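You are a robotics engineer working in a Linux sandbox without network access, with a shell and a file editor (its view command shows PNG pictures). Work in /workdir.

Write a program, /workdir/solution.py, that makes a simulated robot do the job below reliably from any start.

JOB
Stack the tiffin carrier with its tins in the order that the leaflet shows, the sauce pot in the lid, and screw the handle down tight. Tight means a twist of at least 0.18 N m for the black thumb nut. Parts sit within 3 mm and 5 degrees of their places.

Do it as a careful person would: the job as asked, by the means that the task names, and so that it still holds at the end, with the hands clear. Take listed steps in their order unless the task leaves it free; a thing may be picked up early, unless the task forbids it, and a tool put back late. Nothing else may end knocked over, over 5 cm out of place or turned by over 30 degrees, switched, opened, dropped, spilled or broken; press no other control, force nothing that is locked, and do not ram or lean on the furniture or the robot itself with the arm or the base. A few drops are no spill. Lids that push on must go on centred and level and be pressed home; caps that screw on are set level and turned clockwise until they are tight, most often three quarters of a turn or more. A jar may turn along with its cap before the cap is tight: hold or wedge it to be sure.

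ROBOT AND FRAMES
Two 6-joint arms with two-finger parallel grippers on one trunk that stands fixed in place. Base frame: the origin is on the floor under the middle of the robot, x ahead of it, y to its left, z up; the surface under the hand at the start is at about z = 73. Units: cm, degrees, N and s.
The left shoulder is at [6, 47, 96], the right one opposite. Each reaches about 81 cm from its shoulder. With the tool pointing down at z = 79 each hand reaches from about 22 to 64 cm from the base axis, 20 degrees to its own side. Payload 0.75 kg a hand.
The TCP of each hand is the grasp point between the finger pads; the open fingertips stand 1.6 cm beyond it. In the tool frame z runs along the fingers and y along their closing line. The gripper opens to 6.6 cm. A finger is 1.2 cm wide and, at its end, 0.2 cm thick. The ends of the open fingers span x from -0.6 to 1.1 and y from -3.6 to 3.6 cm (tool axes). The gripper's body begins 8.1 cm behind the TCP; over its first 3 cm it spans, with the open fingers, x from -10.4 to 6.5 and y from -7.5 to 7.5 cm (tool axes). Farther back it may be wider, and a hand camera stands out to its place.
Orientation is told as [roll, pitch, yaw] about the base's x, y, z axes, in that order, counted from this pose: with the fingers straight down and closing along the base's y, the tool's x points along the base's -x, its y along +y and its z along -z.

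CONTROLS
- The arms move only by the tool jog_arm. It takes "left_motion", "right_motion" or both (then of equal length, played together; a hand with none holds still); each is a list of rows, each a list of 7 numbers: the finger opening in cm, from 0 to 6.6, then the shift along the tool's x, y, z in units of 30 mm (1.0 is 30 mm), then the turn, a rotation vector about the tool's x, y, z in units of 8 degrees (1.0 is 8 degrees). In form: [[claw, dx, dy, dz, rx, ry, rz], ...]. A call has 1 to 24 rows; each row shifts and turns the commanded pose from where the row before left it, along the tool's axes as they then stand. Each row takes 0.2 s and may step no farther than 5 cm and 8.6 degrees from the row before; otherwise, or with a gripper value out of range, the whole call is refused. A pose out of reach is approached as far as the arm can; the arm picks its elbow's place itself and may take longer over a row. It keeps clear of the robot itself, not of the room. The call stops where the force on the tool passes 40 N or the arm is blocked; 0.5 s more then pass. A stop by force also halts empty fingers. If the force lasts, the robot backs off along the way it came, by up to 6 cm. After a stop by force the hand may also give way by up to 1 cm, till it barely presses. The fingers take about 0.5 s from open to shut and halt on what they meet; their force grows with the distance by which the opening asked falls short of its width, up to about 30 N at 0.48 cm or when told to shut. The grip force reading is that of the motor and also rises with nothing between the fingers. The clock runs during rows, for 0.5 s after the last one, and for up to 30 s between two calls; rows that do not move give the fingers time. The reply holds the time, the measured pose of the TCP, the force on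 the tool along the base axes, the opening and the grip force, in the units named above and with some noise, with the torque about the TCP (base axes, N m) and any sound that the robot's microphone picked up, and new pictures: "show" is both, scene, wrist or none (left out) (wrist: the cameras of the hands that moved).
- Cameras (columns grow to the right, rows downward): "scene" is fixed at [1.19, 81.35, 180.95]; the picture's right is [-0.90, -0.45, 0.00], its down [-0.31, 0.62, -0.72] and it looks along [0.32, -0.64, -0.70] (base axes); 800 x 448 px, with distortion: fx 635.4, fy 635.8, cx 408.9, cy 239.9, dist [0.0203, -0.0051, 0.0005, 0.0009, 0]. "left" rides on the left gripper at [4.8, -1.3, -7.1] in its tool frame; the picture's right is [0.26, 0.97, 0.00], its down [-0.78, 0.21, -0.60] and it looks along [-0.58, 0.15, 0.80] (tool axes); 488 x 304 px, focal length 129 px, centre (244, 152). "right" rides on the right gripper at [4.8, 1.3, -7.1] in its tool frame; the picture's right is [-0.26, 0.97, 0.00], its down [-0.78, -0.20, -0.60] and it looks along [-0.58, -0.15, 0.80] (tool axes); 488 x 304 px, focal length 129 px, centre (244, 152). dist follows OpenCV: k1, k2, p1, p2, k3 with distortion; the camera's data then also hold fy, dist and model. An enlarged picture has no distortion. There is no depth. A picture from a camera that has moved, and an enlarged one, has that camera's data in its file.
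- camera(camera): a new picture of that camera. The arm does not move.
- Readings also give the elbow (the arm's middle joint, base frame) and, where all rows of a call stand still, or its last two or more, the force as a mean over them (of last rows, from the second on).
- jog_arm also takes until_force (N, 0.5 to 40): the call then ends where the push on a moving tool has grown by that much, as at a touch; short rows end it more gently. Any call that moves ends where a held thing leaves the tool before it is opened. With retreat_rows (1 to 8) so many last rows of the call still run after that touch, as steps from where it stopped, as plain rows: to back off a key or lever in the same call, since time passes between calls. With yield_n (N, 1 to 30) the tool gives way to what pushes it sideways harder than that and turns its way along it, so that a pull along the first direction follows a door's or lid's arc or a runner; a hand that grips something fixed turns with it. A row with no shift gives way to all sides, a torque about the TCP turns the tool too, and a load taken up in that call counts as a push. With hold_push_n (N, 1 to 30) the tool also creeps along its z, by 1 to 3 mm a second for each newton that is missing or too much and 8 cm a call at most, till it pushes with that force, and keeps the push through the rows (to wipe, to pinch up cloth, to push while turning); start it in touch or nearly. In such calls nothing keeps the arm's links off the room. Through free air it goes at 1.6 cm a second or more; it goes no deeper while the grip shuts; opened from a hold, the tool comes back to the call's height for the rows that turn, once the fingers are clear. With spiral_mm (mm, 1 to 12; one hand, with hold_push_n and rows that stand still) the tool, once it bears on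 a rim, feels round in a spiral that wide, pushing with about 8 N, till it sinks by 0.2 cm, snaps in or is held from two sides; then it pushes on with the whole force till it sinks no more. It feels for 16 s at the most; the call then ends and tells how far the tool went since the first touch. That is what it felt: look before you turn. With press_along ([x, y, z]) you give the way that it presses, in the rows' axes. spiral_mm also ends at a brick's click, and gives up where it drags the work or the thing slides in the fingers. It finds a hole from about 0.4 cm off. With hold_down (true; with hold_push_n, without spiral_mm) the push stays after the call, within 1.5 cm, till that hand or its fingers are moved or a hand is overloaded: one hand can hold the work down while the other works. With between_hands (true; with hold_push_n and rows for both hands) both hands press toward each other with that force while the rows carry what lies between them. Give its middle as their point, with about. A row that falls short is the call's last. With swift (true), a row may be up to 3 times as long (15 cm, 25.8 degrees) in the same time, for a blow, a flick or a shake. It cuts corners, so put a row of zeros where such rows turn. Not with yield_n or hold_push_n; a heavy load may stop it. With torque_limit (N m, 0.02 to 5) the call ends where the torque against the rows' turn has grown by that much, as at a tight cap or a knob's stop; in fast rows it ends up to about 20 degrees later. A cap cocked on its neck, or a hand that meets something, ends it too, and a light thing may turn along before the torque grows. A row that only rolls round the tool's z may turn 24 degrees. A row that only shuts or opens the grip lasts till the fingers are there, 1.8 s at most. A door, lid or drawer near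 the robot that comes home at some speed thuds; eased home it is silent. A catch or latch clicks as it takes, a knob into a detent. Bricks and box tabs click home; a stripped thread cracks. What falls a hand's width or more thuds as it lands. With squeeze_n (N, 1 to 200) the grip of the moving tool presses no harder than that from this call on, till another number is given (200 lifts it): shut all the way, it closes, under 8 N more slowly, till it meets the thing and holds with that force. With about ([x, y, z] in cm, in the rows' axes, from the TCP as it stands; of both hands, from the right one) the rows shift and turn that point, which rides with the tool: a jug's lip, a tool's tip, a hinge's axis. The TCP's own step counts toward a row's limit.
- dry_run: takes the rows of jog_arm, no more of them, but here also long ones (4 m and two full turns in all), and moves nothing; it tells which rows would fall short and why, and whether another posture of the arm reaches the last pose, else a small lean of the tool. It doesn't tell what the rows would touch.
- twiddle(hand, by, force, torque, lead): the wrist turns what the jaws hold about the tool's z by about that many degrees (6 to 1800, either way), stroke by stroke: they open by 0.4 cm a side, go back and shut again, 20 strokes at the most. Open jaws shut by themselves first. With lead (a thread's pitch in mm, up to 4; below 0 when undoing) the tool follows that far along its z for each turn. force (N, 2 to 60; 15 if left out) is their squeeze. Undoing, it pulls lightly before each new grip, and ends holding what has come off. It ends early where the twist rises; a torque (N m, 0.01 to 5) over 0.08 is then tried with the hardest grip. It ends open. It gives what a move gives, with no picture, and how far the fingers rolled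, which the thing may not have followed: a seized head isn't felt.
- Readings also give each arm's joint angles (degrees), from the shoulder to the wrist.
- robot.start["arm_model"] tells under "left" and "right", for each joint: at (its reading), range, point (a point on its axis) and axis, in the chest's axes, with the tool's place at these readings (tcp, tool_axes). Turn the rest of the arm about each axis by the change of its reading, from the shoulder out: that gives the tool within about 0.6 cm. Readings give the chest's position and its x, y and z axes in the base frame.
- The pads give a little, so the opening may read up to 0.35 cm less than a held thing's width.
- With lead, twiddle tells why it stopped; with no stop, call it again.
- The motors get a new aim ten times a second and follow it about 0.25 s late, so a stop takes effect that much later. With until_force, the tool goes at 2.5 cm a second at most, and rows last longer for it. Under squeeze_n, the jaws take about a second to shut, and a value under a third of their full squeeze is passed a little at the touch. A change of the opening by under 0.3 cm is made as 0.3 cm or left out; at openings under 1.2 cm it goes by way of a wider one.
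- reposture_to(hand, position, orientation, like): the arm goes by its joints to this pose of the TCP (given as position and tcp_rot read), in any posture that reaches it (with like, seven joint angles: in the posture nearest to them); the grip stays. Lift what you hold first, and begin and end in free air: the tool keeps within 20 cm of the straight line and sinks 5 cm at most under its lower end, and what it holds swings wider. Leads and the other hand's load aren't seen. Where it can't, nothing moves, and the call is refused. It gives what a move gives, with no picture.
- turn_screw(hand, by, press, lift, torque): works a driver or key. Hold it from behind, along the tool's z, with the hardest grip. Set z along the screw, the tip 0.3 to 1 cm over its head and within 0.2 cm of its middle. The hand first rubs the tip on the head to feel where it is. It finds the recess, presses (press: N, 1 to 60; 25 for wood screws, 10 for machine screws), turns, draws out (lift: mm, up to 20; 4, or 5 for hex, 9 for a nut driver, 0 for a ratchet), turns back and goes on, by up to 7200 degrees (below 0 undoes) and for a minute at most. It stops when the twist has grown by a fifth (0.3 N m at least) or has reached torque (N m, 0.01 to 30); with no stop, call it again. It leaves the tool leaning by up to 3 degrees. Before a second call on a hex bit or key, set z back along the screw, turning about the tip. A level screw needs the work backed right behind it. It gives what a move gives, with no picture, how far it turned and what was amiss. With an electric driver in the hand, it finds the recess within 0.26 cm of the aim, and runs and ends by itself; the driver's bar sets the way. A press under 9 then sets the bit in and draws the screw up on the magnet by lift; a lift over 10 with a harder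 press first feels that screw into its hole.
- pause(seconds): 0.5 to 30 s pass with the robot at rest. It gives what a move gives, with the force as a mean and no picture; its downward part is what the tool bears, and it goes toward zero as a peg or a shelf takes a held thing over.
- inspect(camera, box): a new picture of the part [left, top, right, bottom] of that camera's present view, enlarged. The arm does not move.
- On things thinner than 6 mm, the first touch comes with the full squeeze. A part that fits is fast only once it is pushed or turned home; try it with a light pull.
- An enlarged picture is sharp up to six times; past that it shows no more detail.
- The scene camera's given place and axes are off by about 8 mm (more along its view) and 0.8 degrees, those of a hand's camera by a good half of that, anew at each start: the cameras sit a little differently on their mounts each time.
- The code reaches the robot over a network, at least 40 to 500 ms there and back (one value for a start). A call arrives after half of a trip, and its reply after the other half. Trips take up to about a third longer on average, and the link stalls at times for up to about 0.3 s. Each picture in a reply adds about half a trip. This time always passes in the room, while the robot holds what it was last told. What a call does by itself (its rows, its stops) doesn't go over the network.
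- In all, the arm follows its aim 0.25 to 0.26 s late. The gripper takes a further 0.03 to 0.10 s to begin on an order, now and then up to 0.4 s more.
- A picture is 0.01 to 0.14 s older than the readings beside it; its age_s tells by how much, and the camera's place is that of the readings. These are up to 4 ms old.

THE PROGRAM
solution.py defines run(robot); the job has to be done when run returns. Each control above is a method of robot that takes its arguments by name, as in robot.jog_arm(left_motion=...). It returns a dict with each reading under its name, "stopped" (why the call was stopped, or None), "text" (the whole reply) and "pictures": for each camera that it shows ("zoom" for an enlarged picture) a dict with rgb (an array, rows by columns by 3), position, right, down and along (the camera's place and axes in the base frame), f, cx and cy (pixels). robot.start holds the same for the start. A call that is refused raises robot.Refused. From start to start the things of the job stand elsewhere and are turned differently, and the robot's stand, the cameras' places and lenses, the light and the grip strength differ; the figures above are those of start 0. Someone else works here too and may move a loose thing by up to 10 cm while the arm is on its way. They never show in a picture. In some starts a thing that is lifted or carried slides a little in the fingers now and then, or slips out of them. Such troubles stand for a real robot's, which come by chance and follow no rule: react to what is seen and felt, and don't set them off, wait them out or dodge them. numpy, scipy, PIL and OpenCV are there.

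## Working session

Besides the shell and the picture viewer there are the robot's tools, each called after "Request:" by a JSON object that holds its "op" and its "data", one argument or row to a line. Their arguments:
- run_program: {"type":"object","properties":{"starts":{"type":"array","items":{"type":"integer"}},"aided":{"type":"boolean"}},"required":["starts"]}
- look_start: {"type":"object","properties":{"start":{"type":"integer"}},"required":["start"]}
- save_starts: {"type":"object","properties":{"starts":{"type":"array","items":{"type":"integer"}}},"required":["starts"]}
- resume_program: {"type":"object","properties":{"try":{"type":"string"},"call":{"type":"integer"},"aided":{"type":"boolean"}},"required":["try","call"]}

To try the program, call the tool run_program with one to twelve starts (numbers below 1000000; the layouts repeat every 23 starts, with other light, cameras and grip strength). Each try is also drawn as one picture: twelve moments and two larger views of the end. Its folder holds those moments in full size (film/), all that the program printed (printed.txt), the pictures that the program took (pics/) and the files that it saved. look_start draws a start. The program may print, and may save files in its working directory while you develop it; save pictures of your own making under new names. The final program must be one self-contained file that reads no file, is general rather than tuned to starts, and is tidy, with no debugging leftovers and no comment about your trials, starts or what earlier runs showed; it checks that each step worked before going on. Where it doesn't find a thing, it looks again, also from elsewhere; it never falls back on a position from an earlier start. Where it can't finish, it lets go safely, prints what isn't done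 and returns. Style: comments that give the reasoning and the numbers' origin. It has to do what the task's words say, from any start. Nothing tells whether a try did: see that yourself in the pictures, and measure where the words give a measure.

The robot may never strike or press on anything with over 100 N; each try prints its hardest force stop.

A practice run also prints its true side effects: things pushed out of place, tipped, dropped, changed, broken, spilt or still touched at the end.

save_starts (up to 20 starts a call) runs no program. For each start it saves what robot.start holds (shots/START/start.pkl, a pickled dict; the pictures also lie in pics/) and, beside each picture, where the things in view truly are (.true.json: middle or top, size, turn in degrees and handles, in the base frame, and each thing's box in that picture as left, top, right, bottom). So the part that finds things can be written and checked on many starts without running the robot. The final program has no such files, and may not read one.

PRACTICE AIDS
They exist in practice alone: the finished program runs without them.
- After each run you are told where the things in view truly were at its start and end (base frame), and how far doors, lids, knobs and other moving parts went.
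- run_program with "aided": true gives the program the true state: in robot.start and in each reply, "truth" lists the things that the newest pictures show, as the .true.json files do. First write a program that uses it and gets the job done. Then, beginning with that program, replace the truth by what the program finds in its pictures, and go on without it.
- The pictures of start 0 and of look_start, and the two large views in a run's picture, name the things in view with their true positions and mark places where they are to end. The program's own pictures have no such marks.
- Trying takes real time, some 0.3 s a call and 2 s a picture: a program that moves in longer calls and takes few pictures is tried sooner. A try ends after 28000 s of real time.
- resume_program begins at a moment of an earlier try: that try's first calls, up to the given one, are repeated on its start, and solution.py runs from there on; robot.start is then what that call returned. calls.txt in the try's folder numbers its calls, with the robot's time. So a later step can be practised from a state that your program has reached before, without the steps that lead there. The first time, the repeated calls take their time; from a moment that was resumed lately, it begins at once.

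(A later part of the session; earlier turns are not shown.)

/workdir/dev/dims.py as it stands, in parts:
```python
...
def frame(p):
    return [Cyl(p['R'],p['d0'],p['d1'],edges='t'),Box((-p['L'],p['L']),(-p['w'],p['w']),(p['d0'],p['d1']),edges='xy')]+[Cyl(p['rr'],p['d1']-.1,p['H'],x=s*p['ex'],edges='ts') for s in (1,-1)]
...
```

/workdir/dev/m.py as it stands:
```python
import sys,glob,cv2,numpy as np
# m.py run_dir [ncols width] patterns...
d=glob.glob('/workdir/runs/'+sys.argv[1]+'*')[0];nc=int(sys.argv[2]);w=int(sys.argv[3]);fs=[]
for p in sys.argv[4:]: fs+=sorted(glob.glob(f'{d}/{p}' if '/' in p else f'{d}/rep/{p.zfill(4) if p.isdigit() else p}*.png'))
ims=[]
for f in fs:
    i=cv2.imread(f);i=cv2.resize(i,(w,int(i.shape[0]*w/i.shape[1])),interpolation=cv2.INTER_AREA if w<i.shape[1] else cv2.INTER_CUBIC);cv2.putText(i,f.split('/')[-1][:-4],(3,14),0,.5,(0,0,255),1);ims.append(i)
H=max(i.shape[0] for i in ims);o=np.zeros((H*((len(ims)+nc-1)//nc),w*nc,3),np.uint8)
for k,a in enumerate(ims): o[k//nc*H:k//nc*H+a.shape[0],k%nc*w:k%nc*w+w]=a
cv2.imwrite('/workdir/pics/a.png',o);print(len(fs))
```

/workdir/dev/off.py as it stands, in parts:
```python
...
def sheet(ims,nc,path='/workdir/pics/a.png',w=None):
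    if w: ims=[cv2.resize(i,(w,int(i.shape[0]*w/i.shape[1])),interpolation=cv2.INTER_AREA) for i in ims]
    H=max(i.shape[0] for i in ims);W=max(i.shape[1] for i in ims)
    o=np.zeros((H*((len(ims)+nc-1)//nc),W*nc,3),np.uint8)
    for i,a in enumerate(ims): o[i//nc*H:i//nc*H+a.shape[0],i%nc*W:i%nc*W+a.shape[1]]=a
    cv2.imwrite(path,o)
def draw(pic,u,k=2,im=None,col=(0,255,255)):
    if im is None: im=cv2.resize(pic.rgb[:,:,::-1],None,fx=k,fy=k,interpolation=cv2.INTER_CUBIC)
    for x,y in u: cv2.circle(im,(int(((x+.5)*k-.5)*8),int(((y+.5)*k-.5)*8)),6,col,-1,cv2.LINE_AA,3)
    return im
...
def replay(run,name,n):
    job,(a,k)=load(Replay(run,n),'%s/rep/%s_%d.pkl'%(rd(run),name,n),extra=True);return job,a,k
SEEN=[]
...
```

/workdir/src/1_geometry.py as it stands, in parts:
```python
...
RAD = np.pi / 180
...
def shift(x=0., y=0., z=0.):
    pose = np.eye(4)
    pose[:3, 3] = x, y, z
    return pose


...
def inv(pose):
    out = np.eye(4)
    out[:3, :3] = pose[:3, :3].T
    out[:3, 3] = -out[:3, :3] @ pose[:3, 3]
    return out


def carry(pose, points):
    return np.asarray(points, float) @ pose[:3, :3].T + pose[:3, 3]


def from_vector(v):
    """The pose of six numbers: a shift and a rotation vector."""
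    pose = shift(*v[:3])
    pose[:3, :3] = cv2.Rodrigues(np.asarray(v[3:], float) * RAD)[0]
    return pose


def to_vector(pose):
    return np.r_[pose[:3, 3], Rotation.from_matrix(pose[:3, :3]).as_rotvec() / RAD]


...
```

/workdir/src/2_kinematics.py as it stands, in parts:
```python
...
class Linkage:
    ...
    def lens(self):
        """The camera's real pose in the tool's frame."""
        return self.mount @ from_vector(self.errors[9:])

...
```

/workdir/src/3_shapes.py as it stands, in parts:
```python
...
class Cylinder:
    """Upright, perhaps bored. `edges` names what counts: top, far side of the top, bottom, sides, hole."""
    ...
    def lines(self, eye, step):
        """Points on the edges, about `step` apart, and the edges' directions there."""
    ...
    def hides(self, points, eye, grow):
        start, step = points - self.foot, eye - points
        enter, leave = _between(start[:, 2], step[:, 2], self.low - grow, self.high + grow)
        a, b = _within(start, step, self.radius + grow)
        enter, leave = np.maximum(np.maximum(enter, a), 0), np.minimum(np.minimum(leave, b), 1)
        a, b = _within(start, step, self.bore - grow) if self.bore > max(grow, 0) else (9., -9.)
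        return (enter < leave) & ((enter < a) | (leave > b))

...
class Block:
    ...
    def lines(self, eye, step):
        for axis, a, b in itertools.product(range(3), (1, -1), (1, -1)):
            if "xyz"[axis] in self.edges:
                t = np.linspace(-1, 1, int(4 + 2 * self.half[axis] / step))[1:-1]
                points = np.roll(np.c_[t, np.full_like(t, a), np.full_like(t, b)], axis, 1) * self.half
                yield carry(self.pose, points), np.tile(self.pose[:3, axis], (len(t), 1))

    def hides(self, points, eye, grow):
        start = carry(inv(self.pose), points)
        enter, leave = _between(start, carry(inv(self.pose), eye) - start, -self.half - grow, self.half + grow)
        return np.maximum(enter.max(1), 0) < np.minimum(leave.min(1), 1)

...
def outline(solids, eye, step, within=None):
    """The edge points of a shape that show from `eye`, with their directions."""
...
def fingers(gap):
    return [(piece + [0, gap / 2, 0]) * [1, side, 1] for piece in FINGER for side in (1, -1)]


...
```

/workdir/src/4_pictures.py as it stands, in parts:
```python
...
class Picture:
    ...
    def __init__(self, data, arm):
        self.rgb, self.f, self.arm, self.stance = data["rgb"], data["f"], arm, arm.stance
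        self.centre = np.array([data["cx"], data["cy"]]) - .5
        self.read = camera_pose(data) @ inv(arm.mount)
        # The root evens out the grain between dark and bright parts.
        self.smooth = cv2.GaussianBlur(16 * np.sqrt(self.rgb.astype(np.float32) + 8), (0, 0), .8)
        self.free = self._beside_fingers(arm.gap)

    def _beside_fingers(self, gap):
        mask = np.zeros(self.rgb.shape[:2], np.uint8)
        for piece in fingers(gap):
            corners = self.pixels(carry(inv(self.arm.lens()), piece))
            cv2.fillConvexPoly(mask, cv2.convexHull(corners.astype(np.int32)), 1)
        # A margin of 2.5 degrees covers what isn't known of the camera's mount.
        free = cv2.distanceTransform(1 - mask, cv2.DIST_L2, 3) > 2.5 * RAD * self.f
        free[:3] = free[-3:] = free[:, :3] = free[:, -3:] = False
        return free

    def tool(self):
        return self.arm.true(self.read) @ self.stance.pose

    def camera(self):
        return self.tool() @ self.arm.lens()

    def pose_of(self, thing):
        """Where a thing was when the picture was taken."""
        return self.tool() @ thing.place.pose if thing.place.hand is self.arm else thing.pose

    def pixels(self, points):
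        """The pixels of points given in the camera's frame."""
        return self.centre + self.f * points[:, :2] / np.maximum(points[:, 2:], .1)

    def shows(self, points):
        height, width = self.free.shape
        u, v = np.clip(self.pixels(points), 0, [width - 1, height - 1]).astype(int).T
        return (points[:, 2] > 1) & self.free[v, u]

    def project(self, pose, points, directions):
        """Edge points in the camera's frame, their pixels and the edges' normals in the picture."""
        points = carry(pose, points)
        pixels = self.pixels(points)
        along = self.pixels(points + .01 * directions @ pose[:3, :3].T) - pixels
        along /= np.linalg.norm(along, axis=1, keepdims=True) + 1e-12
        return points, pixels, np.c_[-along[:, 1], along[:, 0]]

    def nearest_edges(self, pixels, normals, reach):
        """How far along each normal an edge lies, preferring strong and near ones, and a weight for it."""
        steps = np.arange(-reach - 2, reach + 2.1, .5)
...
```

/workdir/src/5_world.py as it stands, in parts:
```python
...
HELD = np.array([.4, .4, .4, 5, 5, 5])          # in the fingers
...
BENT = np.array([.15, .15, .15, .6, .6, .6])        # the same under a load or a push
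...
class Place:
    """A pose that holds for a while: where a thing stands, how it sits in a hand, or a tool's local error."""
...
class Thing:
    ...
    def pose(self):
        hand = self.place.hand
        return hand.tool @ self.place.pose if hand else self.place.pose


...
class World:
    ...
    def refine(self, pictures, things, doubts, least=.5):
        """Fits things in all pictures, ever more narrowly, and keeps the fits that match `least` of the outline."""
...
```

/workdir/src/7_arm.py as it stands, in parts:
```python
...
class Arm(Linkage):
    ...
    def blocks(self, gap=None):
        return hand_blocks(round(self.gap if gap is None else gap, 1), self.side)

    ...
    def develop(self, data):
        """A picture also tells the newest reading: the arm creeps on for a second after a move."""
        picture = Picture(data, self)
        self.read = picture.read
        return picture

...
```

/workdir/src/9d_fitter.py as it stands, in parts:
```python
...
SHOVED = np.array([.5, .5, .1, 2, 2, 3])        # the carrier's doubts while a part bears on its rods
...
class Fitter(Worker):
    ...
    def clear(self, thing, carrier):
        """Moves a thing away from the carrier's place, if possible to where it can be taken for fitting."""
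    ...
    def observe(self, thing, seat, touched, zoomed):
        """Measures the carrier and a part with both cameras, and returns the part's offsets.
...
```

View /workdir/pics/a.png

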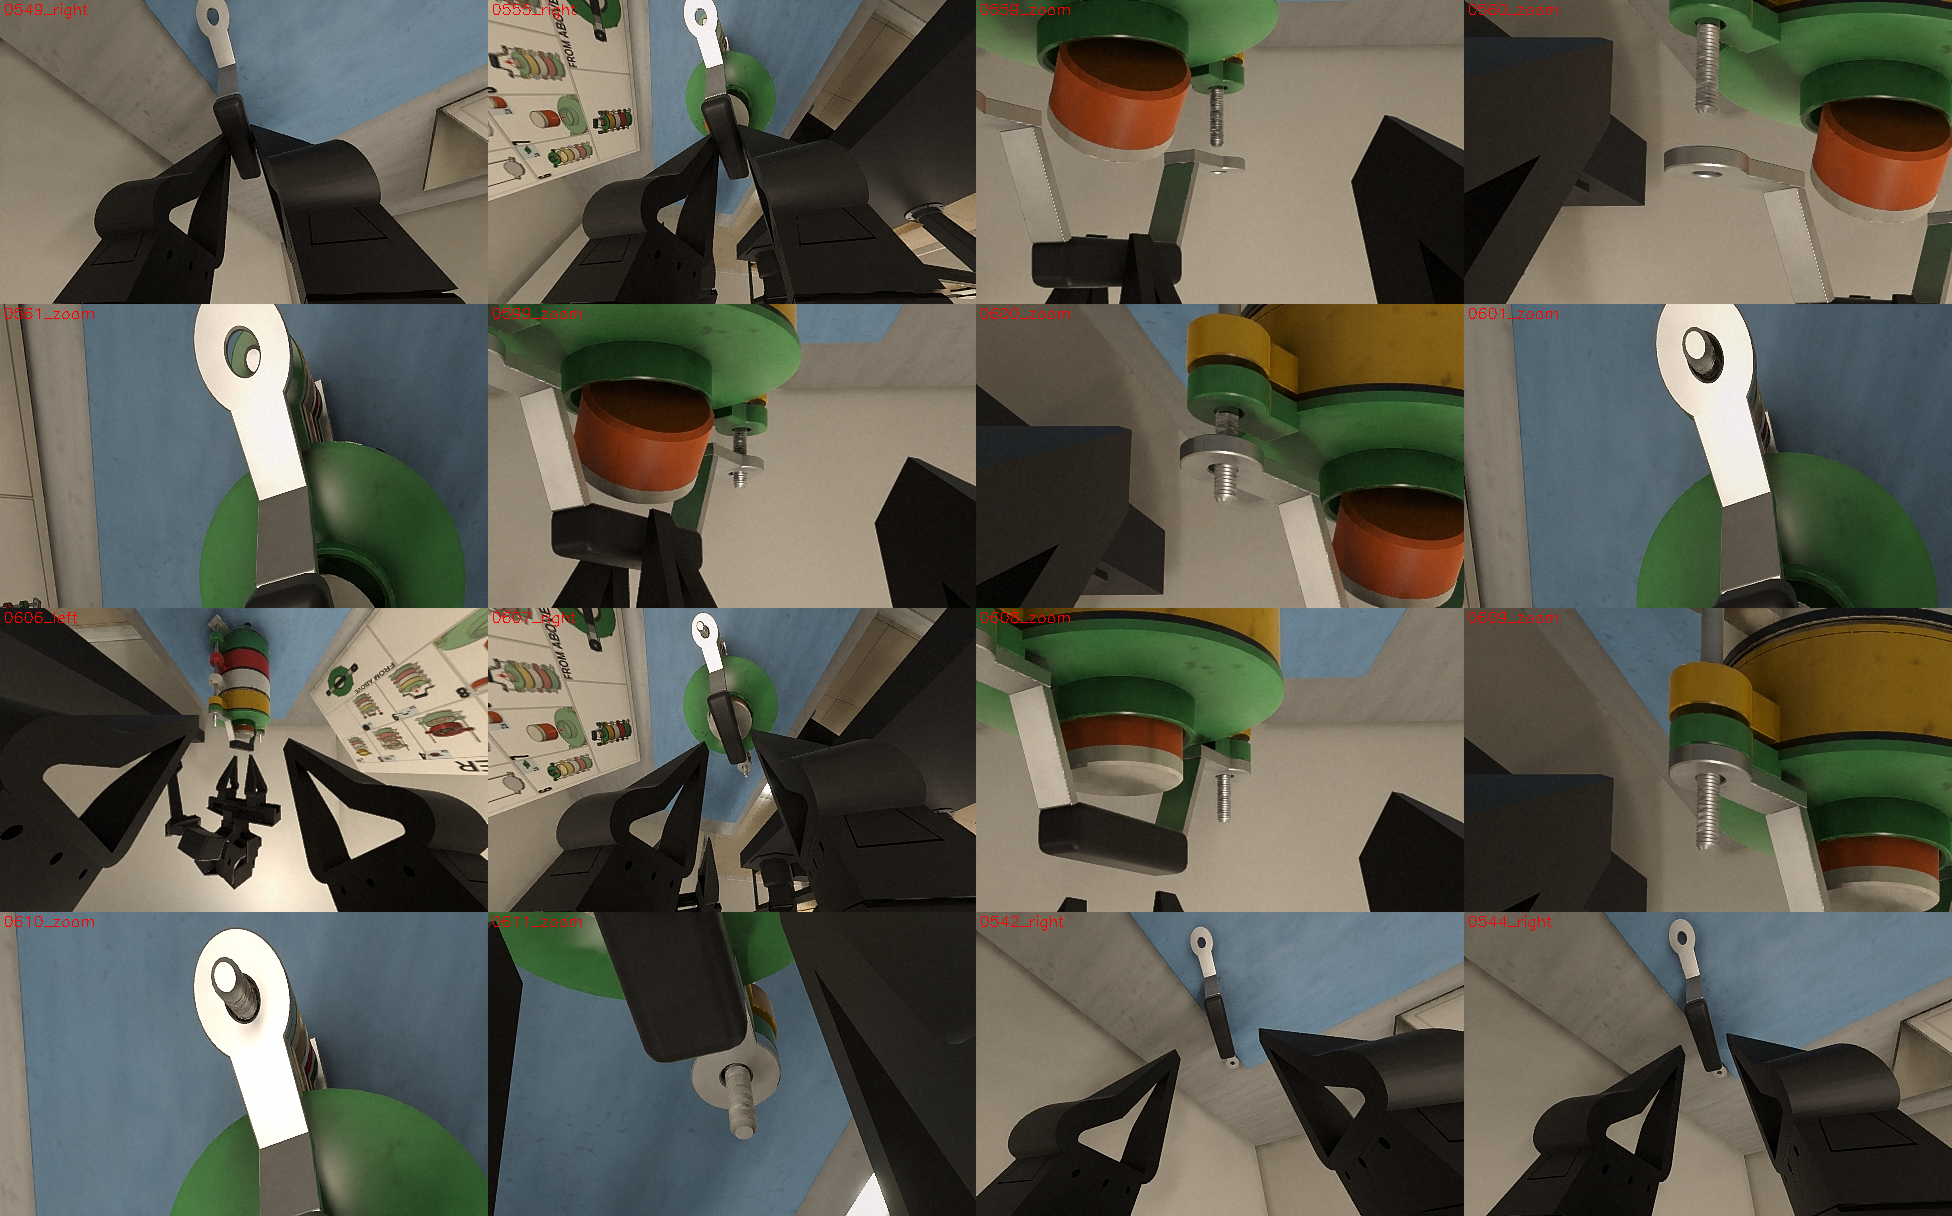

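```bash
cd /workdir && cat dev/dims.py | head -70; cat > dev/t9.py <<'E'
from off import *
job,a,k=replay('025','observe',471)
E
ls runs/025_start5/rep/*.pkl | grep -v '/[0-9]' | sed 's/.*\///' | tr '\n' ' '
```

```text
from vis import *
from scipy.optimize import least_squares
import sys
def tin(p):
    S=[Cyl(p['R'],0,p['H'],bore=p['Ri'],edges='tbs'),Cyl(p['Ri']+.05,0.1,2.0,edges='')]
    for s in (1,-1):
        S+=[Cyl(p['er'],p['e0'],p['e1'],x=s*p['ex'],bore=p['hr']),Box((s*5.4,s*6.8),(-p['nw'],p['nw']),(p['e0'],p['e1']),edges='x')]
    return S
def lid(p):
    S=[Cyl(p['R'],p['d0'],p['d1']),Cyl(p['ro'],p['d1']-.1,p['H'],bore=p['ri'],edges='tsh')]
    for s in (1,-1):
        S+=[Cyl(p['er'],p['e0'],p['e1'],x=s*p['ex'],bore=p['hr']),Box((s*p['n0'],s*6.8),(-p['nw'],p['nw']),(p['e0'],p['e1']),edges='xy')]
    return S
def handle(p):
    S=[Box((-p['bx'],p['bx']),(-p['by'],p['by']),(p['b0'],p['H']))]
    for s in (1,-1):
        a=np.array([p['k0'],p['e1']/2]);b=np.array([p['k1'],p['kz']]);m=(a+b)/2;L=np.linalg.norm(a-b)/2
        S+=[Cyl(p['er'],0,p['e1'],x=s*p['ex'],bore=p['hr']),Box((s*p['k0'],s*6.8),(-p['nw'],p['nw']),(0,p['e1']),edges='x'),
            Box((s*m[0]-L,s*m[0]+L),(-p['nw'],p['nw']),(m[1]-p['e1']/2,m[1]+p['e1']/2),R=Ry(s*np.degrees(np.arctan2(b[1]-a[1],a[0]-b[0]))),edges='x')]
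    return S
def nut(p): return [Cyl(p['R'],p['z0'],p['H'],bore=p['hr']),Cyl(p['r'],0,p['z0']+.1,edges='bs')]
def pot(p): return [Cyl(p['R'],0,p['z1'],edges='bs'),Cyl(p['Rc'],p['z0'],p['z1'],edges='tb'),Cyl(p['r'],1,p['H'],edges='t')]
def frame(p):
    return [Cyl(p['R'],p['d0'],p['d1'],edges='t'),Box((-p['L'],p['L']),(-p['w'],p['w']),(p['d0'],p['d1']),edges='xy')]+[Cyl(p['rr'],p['d1']-.1,p['H'],x=s*p['ex'],edges='ts') for s in (1,-1)]
J=dict(
 tin=(tin,dict(R=5.5,Ri=5.2,H=3.6,er=1.1,e0=2.3,e1=3.3,ex=7.4,hr=.38,nw=.7),'R H er e0 e1 hr nw',[(6,[30,31],[53.5,14.2,73.8],-90),(6,[38,39],[53.5,14.2,73.8],-90),(3,[8],[53.5,-26.8,73.8],-90),(5,[8],[35.6,-33.2,73.8],169)]),
 lid=(lid,dict(R=5.6,d0=0.2,d1=.5,ro=2.55,ri=2.3,H=1.6,er=1.1,e0=0,e1=1.,ex=7.4,hr=.38,nw=.7,n0=5.4),'R d0 d1 ro ri er e0 e1 hr nw n0',[(6,[8],[51.8,36,73.8],-157),(6,[15,16],[51.8,36,73.8],-157),(3,[10],[50,38.1,73.75],-153)]),
 handle=(handle,dict(bx=3.2,by=.75,b0=4.1,H=5.2,k0=4.8,k1=3.1,kz=4.2,er=1.1,e1=.4,ex=7.4,hr=.38,nw=.7),'bx by b0 H k0 k1 er e1 hr nw',[(6,[57],[51.4,-48.8,73.8],-21),(6,[71,72],[51.4,-48.8,73.8],-21),(3,[9],[51,-42.8,73.8],0),(3,[12],[51,-42.8,73.8],0),(6,[64],[51.4,-48.8,73.8],-21)]),
 nut=(nut,dict(R=1.3,z0=.5,H=2.,hr=.33,r=.8),'z0 hr r',[(6,[64],[37.8,-45.9,73.8],0)]),
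 pot=(pot,dict(R=2.2,Rc=2.22,z0=2.1,z1=2.6,r=2.1,H=2.7),'Rc z0 z1 r',[(6,[23],[37.8,34.1,73.8],0)]),
 frame=(frame,dict(R=5.6,d0=.4,d1=.8,L=8.5,w=1.1,rr=.3,H=18.5,ex=7.4),'R d0 d1 L w rr',[(6,[46,47,48],[47.5,-6.3,73.8],-90),(3,[7],[47.5,-6.3,73.8],-90),(6,[37,38],[47.5,-6.3,73.8],-90)]))
ims=[]
for name in sys.argv[1:]:
    fn,p,free,groups=J[name];free=free.split();p0=dict(p);G=[]
    for run,ns,c,yaw in groups:
        pics=[Pic(load(run,n)) for n in ns];M=inv(pics[0].C)@pose(Rz(yaw),c);best=(0,)
        for yw in (-6,-3,0,3,6):
          for dz in (-1,-.5,0,.5,1):
            M1=M@pose(Rz(yw),[0,0,0]);M1[:3,3]*=1+dz/np.linalg.norm(M1[:3,3])
            P,D,_=outline(fn(p),inv(M1)[:3,3]);u,n,ok=pics[0].image(M1,P,D)
            du,sc=pics[0].slide(u[ok],n[ok],pics[0].f*0.12,3)
            if sc>best[0]: best=(sc,aim(pics[0],u[ok].mean(0),du)@M1)
        G.append([pics,best[1]])
    for it,reach in enumerate((10,8,6,6,4,4,3,3,2,2)):
        obs=[]
        for gi,(pics,M) in enumerate(G):
            eye=inv(M)[:3,3];P,D,keep=outline(fn(p),eye,120)
            for pic in pics:
                u,n,ok=pic.image(M,P,D);d,w=pic.search(u[ok],n[ok],reach)
                obs.append((gi,pic,eye,keep,ok,u[ok]+d[:,None]*n[ok],n[ok],w))
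        def res(x):
            q=dict(p,**{k:p[k]+v for k,v in zip(free,x)});r=[np.array([(q[k]-p0[k])*(300 if it<2 else 10) for k in free])]
            for gi,pic,eye,keep,ok,t,n,w in obs:
                P,D,_=outline(fn(q),eye,120,keep);M=G[gi][1]@twist(x[len(free)+6*gi:][:6])
                r.append(((pic.px(apply(M,P[ok]))-t)*n).sum(1)*np.sqrt(w))
            r.append(x[len(free):]*np.tile([1,1,1,.5,.5,.5],len(G)))
            return np.concatenate(r)
        x=least_squares(res,np.zeros(len(free)+6*len(G)),loss='cauchy',f_scale=reach/4,max_nfev=6).x
        for k,v in zip(free,x): p[k]+=v
        for gi in range(len(G)): G[gi][1]=G[gi][1]@twist(x[len(free)+6*gi:][:6])
    print(name,{k:round(float(v),3) for k,v in p.items()})
    for pics,M in G:
        for pic in pics:
            P,D,_=outline(fn(p),inv(M)[:3,3]);u,n,ok=pic.image(M,P,D);ims.append(draw(pic,u[ok],732/pic.W))
sheet(ims,2)
```

```bash
cd /workdir && python dev/m.py 025 2 976 474 475 559 608
```

```text
4
```

View /workdir/pics/a.png

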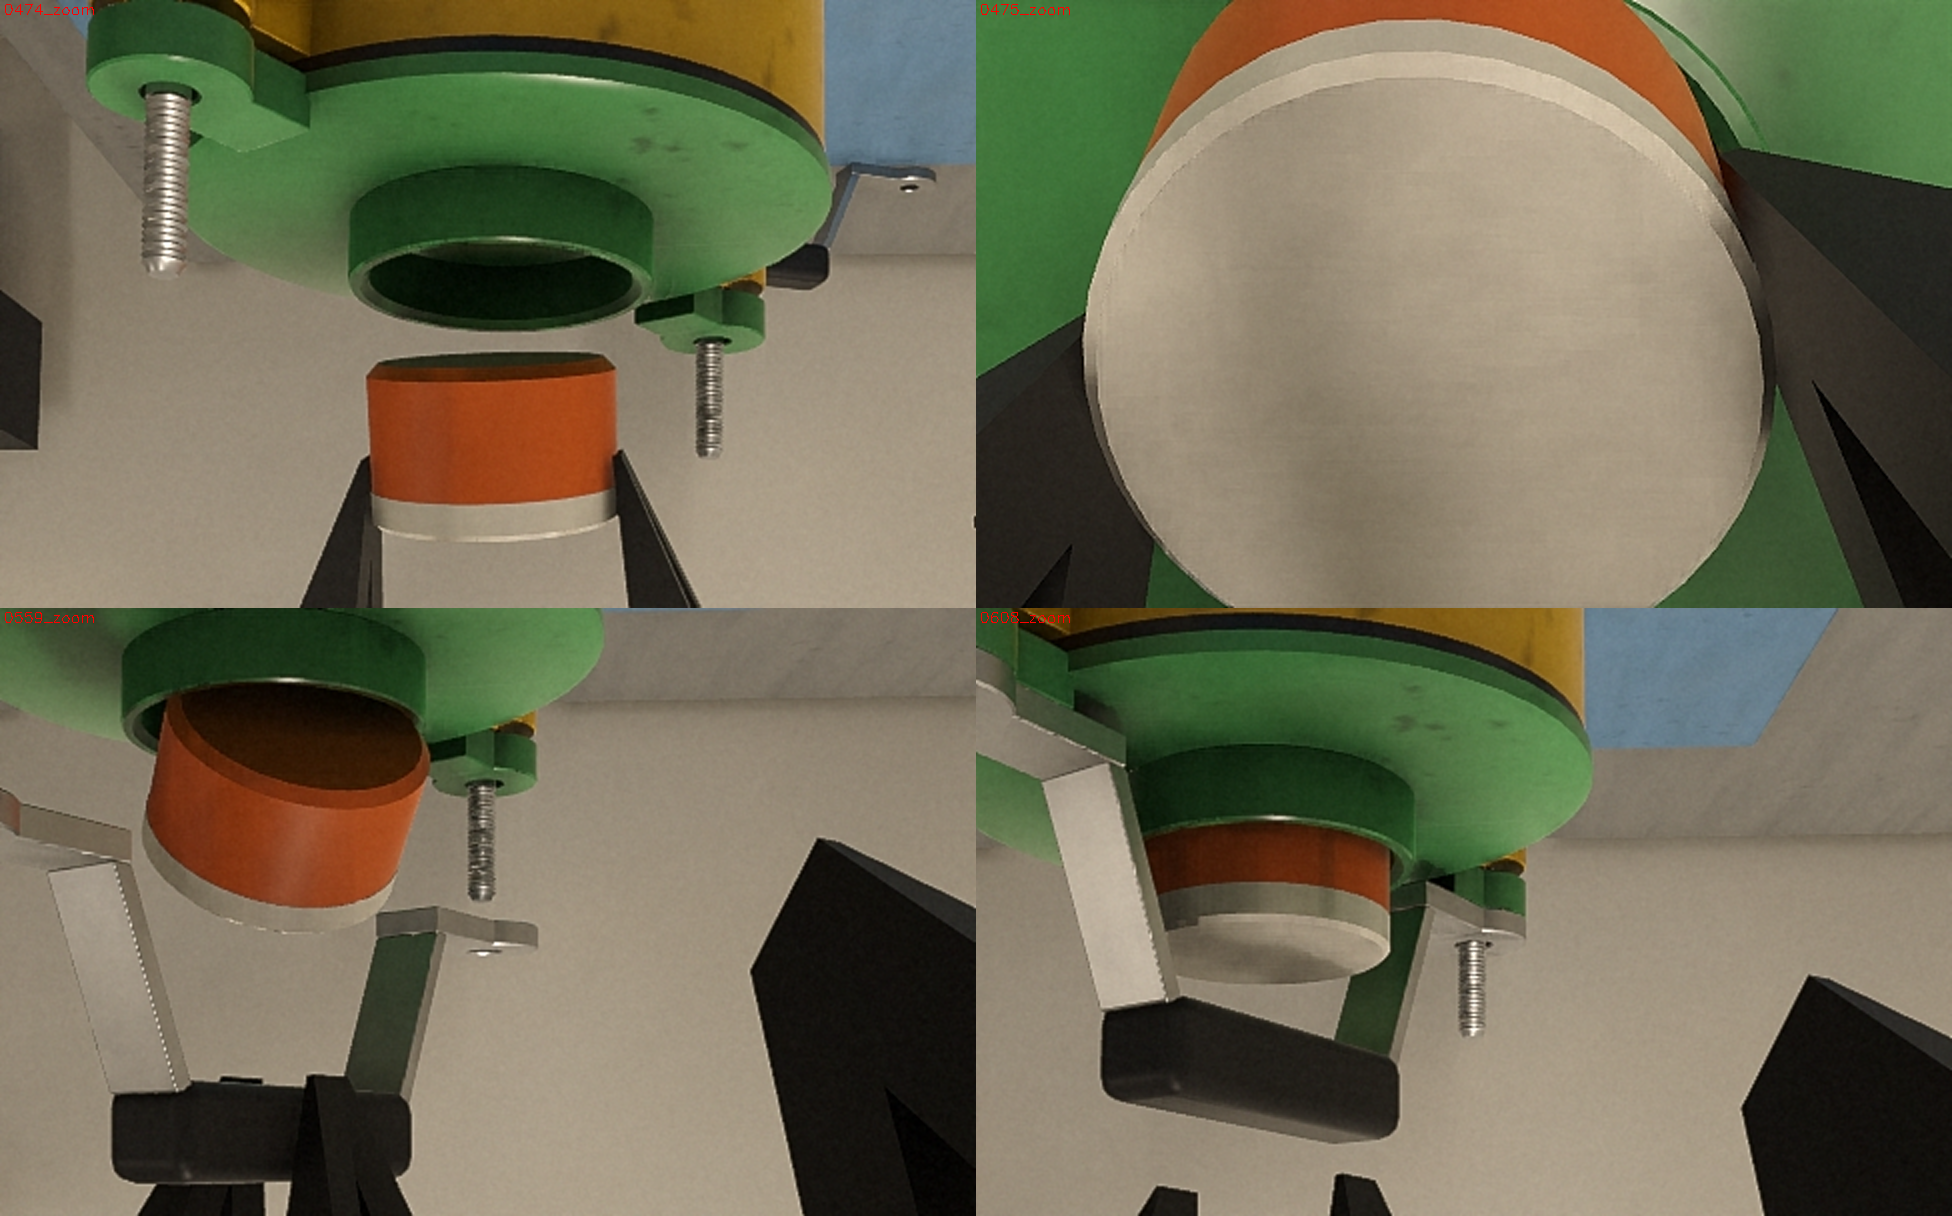

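```bash
cd /workdir && cat > dev/dims2.py <<'E'
from off import *
from scipy.optimize import least_squares
import off; off.debug=lambda*a:None
def grab(run,n,name,fix=None):
    """pictures of an observe call, with the thing's pose in each camera"""
    job,a,k=replay(run,'observe',n);SEEN.clear()
    if fix: fix(job)
    job.observe(*a,**k);t=job.part[name]
    return job,t,list(SEEN)
def fitdims(fn,p,free,G,reaches=(8,6,6,4,4,3,3,2,2),out=2):
    """G: list of [ [(pic,relative cam pose)], pose, hidden ]"""
    free=free.split();p0=dict(p)
    def pts(q,eye,step,keep=None):
        S=fn(q);F=[]
        S0=fn(p)
        found=[(P,D,np.full(len(P),i)) for i,s in enumerate(S0) for P,D in s.lines(eye,step)]
        return S,found
    for it,reach in enumerate(reaches):
        obs=[]
        for gi,(pics,M,hid) in enumerate(G):
            for pic,C in pics:
                X=inv(C)@M;eye=inv(X)[:3,3];step=max(3*np.linalg.norm(eye)/pic.f,.03)
                P,D=outline(fn(p),eye,step,lambda x:pic.shows(carry(X,x)))
                if hid: k=~hid(carry(M,P),C[:3,3]);P,D=P[k],D[k]
                if len(P)<5: continue
                dP=[]
                for key in free:
                    Q,_=outline(fn(dict(p,**{key:p[key]+.004})),eye,step/8)
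                    Qd=_
                    # motion of each point = offset to the nearest like-directed point of the changed shape, across the edge
                    d=np.linalg.norm(P[:,None]-Q[None],axis=2)+3*(1-np.abs(D@Qd.T));j=d.argmin(1);v=Q[j]-P;v-=D*(v*D).sum(1)[:,None]
                    v=v/.004;v[np.linalg.norm(v,axis=1)>3]=0;dP.append(v)
                _,u,n=pic.project(X,P,D);d,w=pic.nearest_edges(u,n,reach)
                obs.append((gi,pic,C,P,np.array(dP),u+d[:,None]*n,n,w))
        nf=len(free)
        def res(x):
            r=[np.array([(p[k]+v-p0[k])*(300 if it<2 else 8) for k,v in zip(free,x)])]
            for gi,pic,C,P,dP,t,n,w in obs:
                X=inv(C)@G[gi][1]@from_vector(x[nf+6*gi:][:6]);Q=P+np.tensordot(x[:nf],dP,1)
                r.append(((pic.pixels(carry(X,Q))-t)*n).sum(1)*np.sqrt(w))
            r.append(x[nf:]*np.tile([1,1,1,.3,.3,.3],len(G)))
            return np.concatenate(r)
        x=least_squares(res,np.zeros(nf+6*len(G)),loss='cauchy',f_scale=reach/4,max_nfev=8).x
        for k,v in zip(free,x): p[k]+=v
        for gi in range(len(G)): G[gi][1]=G[gi][1]@from_vector(x[nf+6*gi:][:6])
    print({k:round(float(v),3) for k,v in p.items()})
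    ims=[]
    for pics,M,hid in G:
        for pic,C in pics:
            X=inv(C)@M;eye=inv(X)[:3,3]
            P,D=outline(fn(p),eye,max(5*np.linalg.norm(eye)/pic.f,.03),lambda x:pic.shows(carry(X,x)))
            if hid: P=P[~hid(carry(M,P),C[:3,3])]
            if pic.f>140: ims.append(draw(pic,pic.pixels(carry(X,P)),out))
    return ims
def hider(job,t):
    O=[(o.pose,o.solids) for o in job.world.things if o not in(t,job.world.board)]+[(job.right.tool,job.right.blocks()[4:])]
    def h(P,eye):
        c=np.zeros(len(P),bool)
        for T,S in O[:-1] if np.linalg.norm(eye-job.right.tool[:3,3])<12 else O:
            for s in S: c|=s.hides(carry(inv(T),P),carry(inv(T),eye),0.)
        return c
    return h
E
ls runs/025_start5/rep/ | grep -E '^(observe|pick)' | sort -t_ -k2 -n | tr '\n' ' '
```

```text
pick_36.pkl pick_57.pkl observe_72.pkl observe_75.pkl observe_84.pkl observe_96.pkl observe_102.pkl pick_107.pkl pick_130.pkl observe_150.pkl observe_153.pkl observe_162.pkl observe_172.pkl observe_177.pkl pick_182.pkl observe_197.pkl observe_200.pkl observe_212.pkl observe_219.pkl observe_222.pkl observe_237.pkl observe_245.pkl observe_250.pkl pick_255.pkl pick_278.pkl observe_299.pkl observe_302.pkl observe_321.pkl observe_327.pkl observe_332.pkl pick_337.pkl pick_359.pkl observe_376.pkl observe_380.pkl observe_399.pkl observe_409.pkl pick_415.pkl pick_421.pkl pick_445.pkl pick_450.pkl observe_467.pkl observe_471.pkl observe_489.pkl observe_497.pkl observe_501.pkl observe_510.pkl observe_516.pkl observe_519.pkl observe_527.pkl observe_535.pkl pick_539.pkl observe_553.pkl observe_556.pkl observe_573.pkl observe_582.pkl observe_585.pkl observe_596.pkl observe_605.pkl 
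```

```bash
cd /workdir/dev && cat > t9.py <<'E'
from dims2 import *
def pot(p): return [Cylinder(p['rb'],0,p['zb']+.1,edges='b'),Cylinder(p['R'],p['zb'],p['z0']+.1,edges='bs'),Cylinder(p['Rc'],p['z0'],p['z1'],edges='tb'),Cylinder(p['r'],1,p['H'],edges='t')]
p=dict(rb=2.0,zb=.2,R=2.2,Rc=2.21,z0=2.1,z1=2.6,r=2.11,H=2.7)
G=[]
for n in (471,501,519):
    job,t,pics=grab('025',n,'pot')
    t.solids=tuple(pot(p));t.place=Place(inv(job.grasp[job.right].pose),HELD,job.right)
    job.world.sightings=[s for s in job.world.sightings if s.place.hand is None]
    f=job.world.refine(pics[:2],[t],(.6,.3),.2);print([x.match for x in f])
    f=job.world.refine(pics[2:],[t],(.3,.15),.2);print([x.match for x in f],to_vector(t.place.pose@job.grasp[job.right].pose))
    h=hider(job,t)
    for q in pics[2:]: G.append([[(q,q.camera())],q.pose_of(t),h])
ims=fitdims(pot,p,'rb zb Rc z0 z1 r',G)
sheet(ims,3,w=650)
E
python t9.py
```

```text
[0.5, 0.8]
[0.38461538461538464, 0.5109489051094891] [ 0.21 -0.03  0.01  1.14 -4.23 -2.5 ]
[0.7878787878787878, 0.8307692307692308]
[0.5080645161290323, 0.6847290640394089] [  0.19  -0.05  -0.04  -0.22  -2.44 -19.16]
[0.7837837837837838, 0.7142857142857143]
[0.5313807531380753, 0.7142857142857143] [  0.16  -0.12  -0.    -1.42  -1.59 -21.01]
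{'rb': 2.002, 'zb': 0.223, 'R': 2.2, 'Rc': 2.424, 'z0': 2.076, 'z1': 2.625, 'r': 2.363, 'H': 2.7}
```

View /workdir/pics/a.png

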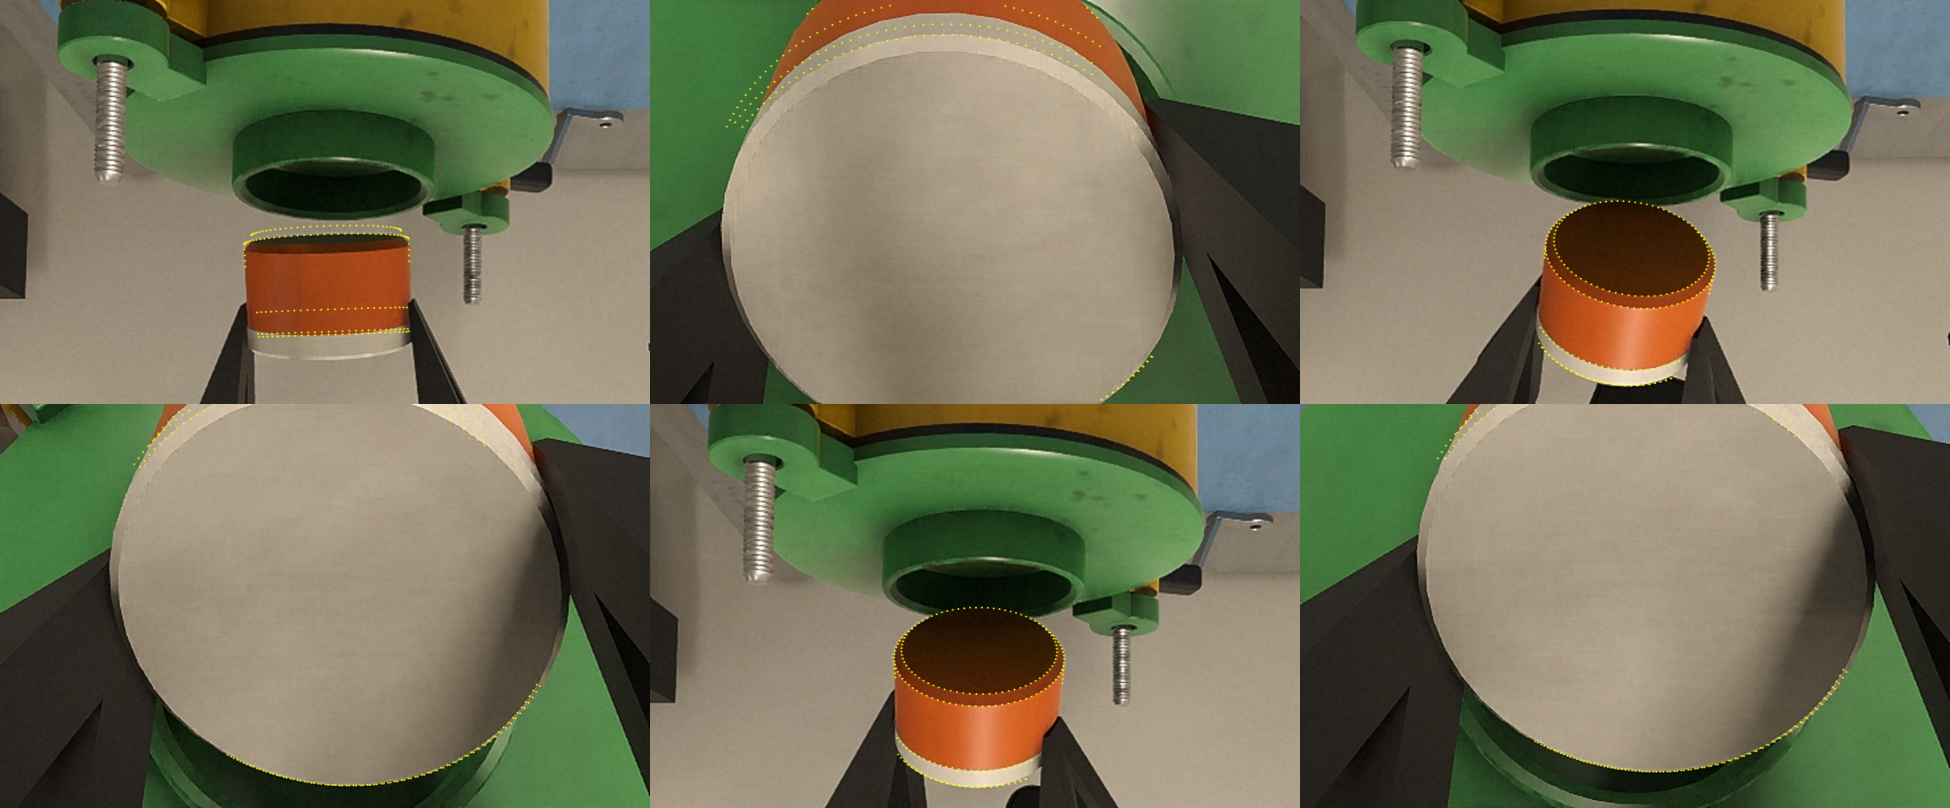

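```bash
cd /workdir && python - <<'E'
import re
p='src/4_pictures.py';s=open(p).read()
s=s.replace('''        self.free = self._beside_fingers(arm.gap)

    def _beside_fingers(self, gap):
        mask = np.zeros(self.rgb.shape[:2], np.uint8)
        for piece in fingers(gap):
            corners = self.pixels(carry(inv(self.arm.lens()), piece))
            cv2.fillConvexPoly(mask, cv2.convexHull(corners.astype(np.int32)), 1)
        # A margin of 2.5 degrees covers what isn't known of the camera's mount.
        free = cv2.distanceTransform(1 - mask, cv2.DIST_L2, 3) > 2.5 * RAD * self.f
        free[:3] = free[-3:] = free[:, :3] = free[:, -3:] = False
        return free
''','''        self.gap, self.free = arm.gap, self._beside_fingers(arm.gap)

    def _beside_fingers(self, gap):
        mask = np.zeros(self.rgb.shape[:2], np.uint8)
        for piece in fingers(gap):
            corners = self.pixels(carry(inv(self.arm.lens()), piece))
            cv2.fillConvexPoly(mask, cv2.convexHull(corners.astype(np.int32)), 1)
        # A margin of 2.5 degrees covers what isn't known of the camera's mount.
        return cv2.distanceTransform(1 - mask, cv2.DIST_L2, 3) > 2.5 * RAD * self.f
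''')
s=s.replace('''        height, width = self.free.shape
        u, v = np.clip(self.pixels(points), 0, [width - 1, height - 1]).astype(int).T
        return (points[:, 2] > 1) & self.free[v, u]
''','''        pixels = self.pixels(points)
        inner = np.clip(pixels, 3, np.subtract(self.free.shape[::-1], 4))
        u, v = inner.astype(int).T
        # The camera sits 1.3 cm off the hand's middle: fingers that are open farther hide nothing between them.
        between = (np.abs(carry(self.arm.lens(), points)[:, 1]) < self.gap / 2) & (self.gap > 2.2)
        return (points[:, 2] > 1) & (inner == pixels).all(1) & (self.free[v, u] | between)
''')
open(p,'w').write(s)
E
cd dev && python - <<'E'
s=open('dims2.py').read()
s=s.replace('''    job.observe(*a,**k);t=job.part[name]
    return job,t,list(SEEN)''','''    W=job.world;t=job.part[name]
    for arm in job.arms: arm.stance=Place(arm.stance.pose,BENT,guess=shift())
    pics=[]
    while glob.glob('%s/rep/%04d_*.png'%(rd(run),n+1+len(pics))):
        nm,d=rep(run,n+1+len(pics))
        if nm!='zoom' and len(pics)>1: break
        arm=min(job.arms,key=lambda a:np.linalg.norm(a.read[:3,3]+a.read[:3,:3]@a.mount[:3,3]-d['position']))
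        pics.append(arm.develop(d))
    job.frame.place=Place(job.frame.pose,SHOVED);W.refine(pics[:2],[job.frame],(.6,.3),.3)
    return job,t,pics''')
open('dims2.py','w').write(s)
E
sed -i 's/for n in (471,501,519)/for n in (471,501,519,535)/; s/^    t.solids=tuple(pot(p));t.place=Place(inv/    t.solids=tuple(pot(p))\n    if n==535: continue\n    t.place=Place(inv/' t9.py; python t9.py
```

```text
[0.6153846153846154, 0.7058823529411765]
[0.45263157894736844, 0.4732142857142857] [ 0.2  -0.04 -0.   -1.2  -4.17 -6.71]
[0.78125, 0.7340425531914894]
[0.515625, 0.3989769820971867] [  0.21   0.01   0.     1.79  -3.41 -11.1 ]
[0.8125, 0.7204301075268817]
[0.5697211155378487, 0.41260744985673353] [  0.23   0.04   0.01   2.07  -2.96 -13.48]
{'rb': 2.006, 'zb': 0.229, 'R': 2.2, 'Rc': 2.201, 'z0': 2.099, 'z1': 2.677, 'r': 1.784, 'H': 2.7}
```

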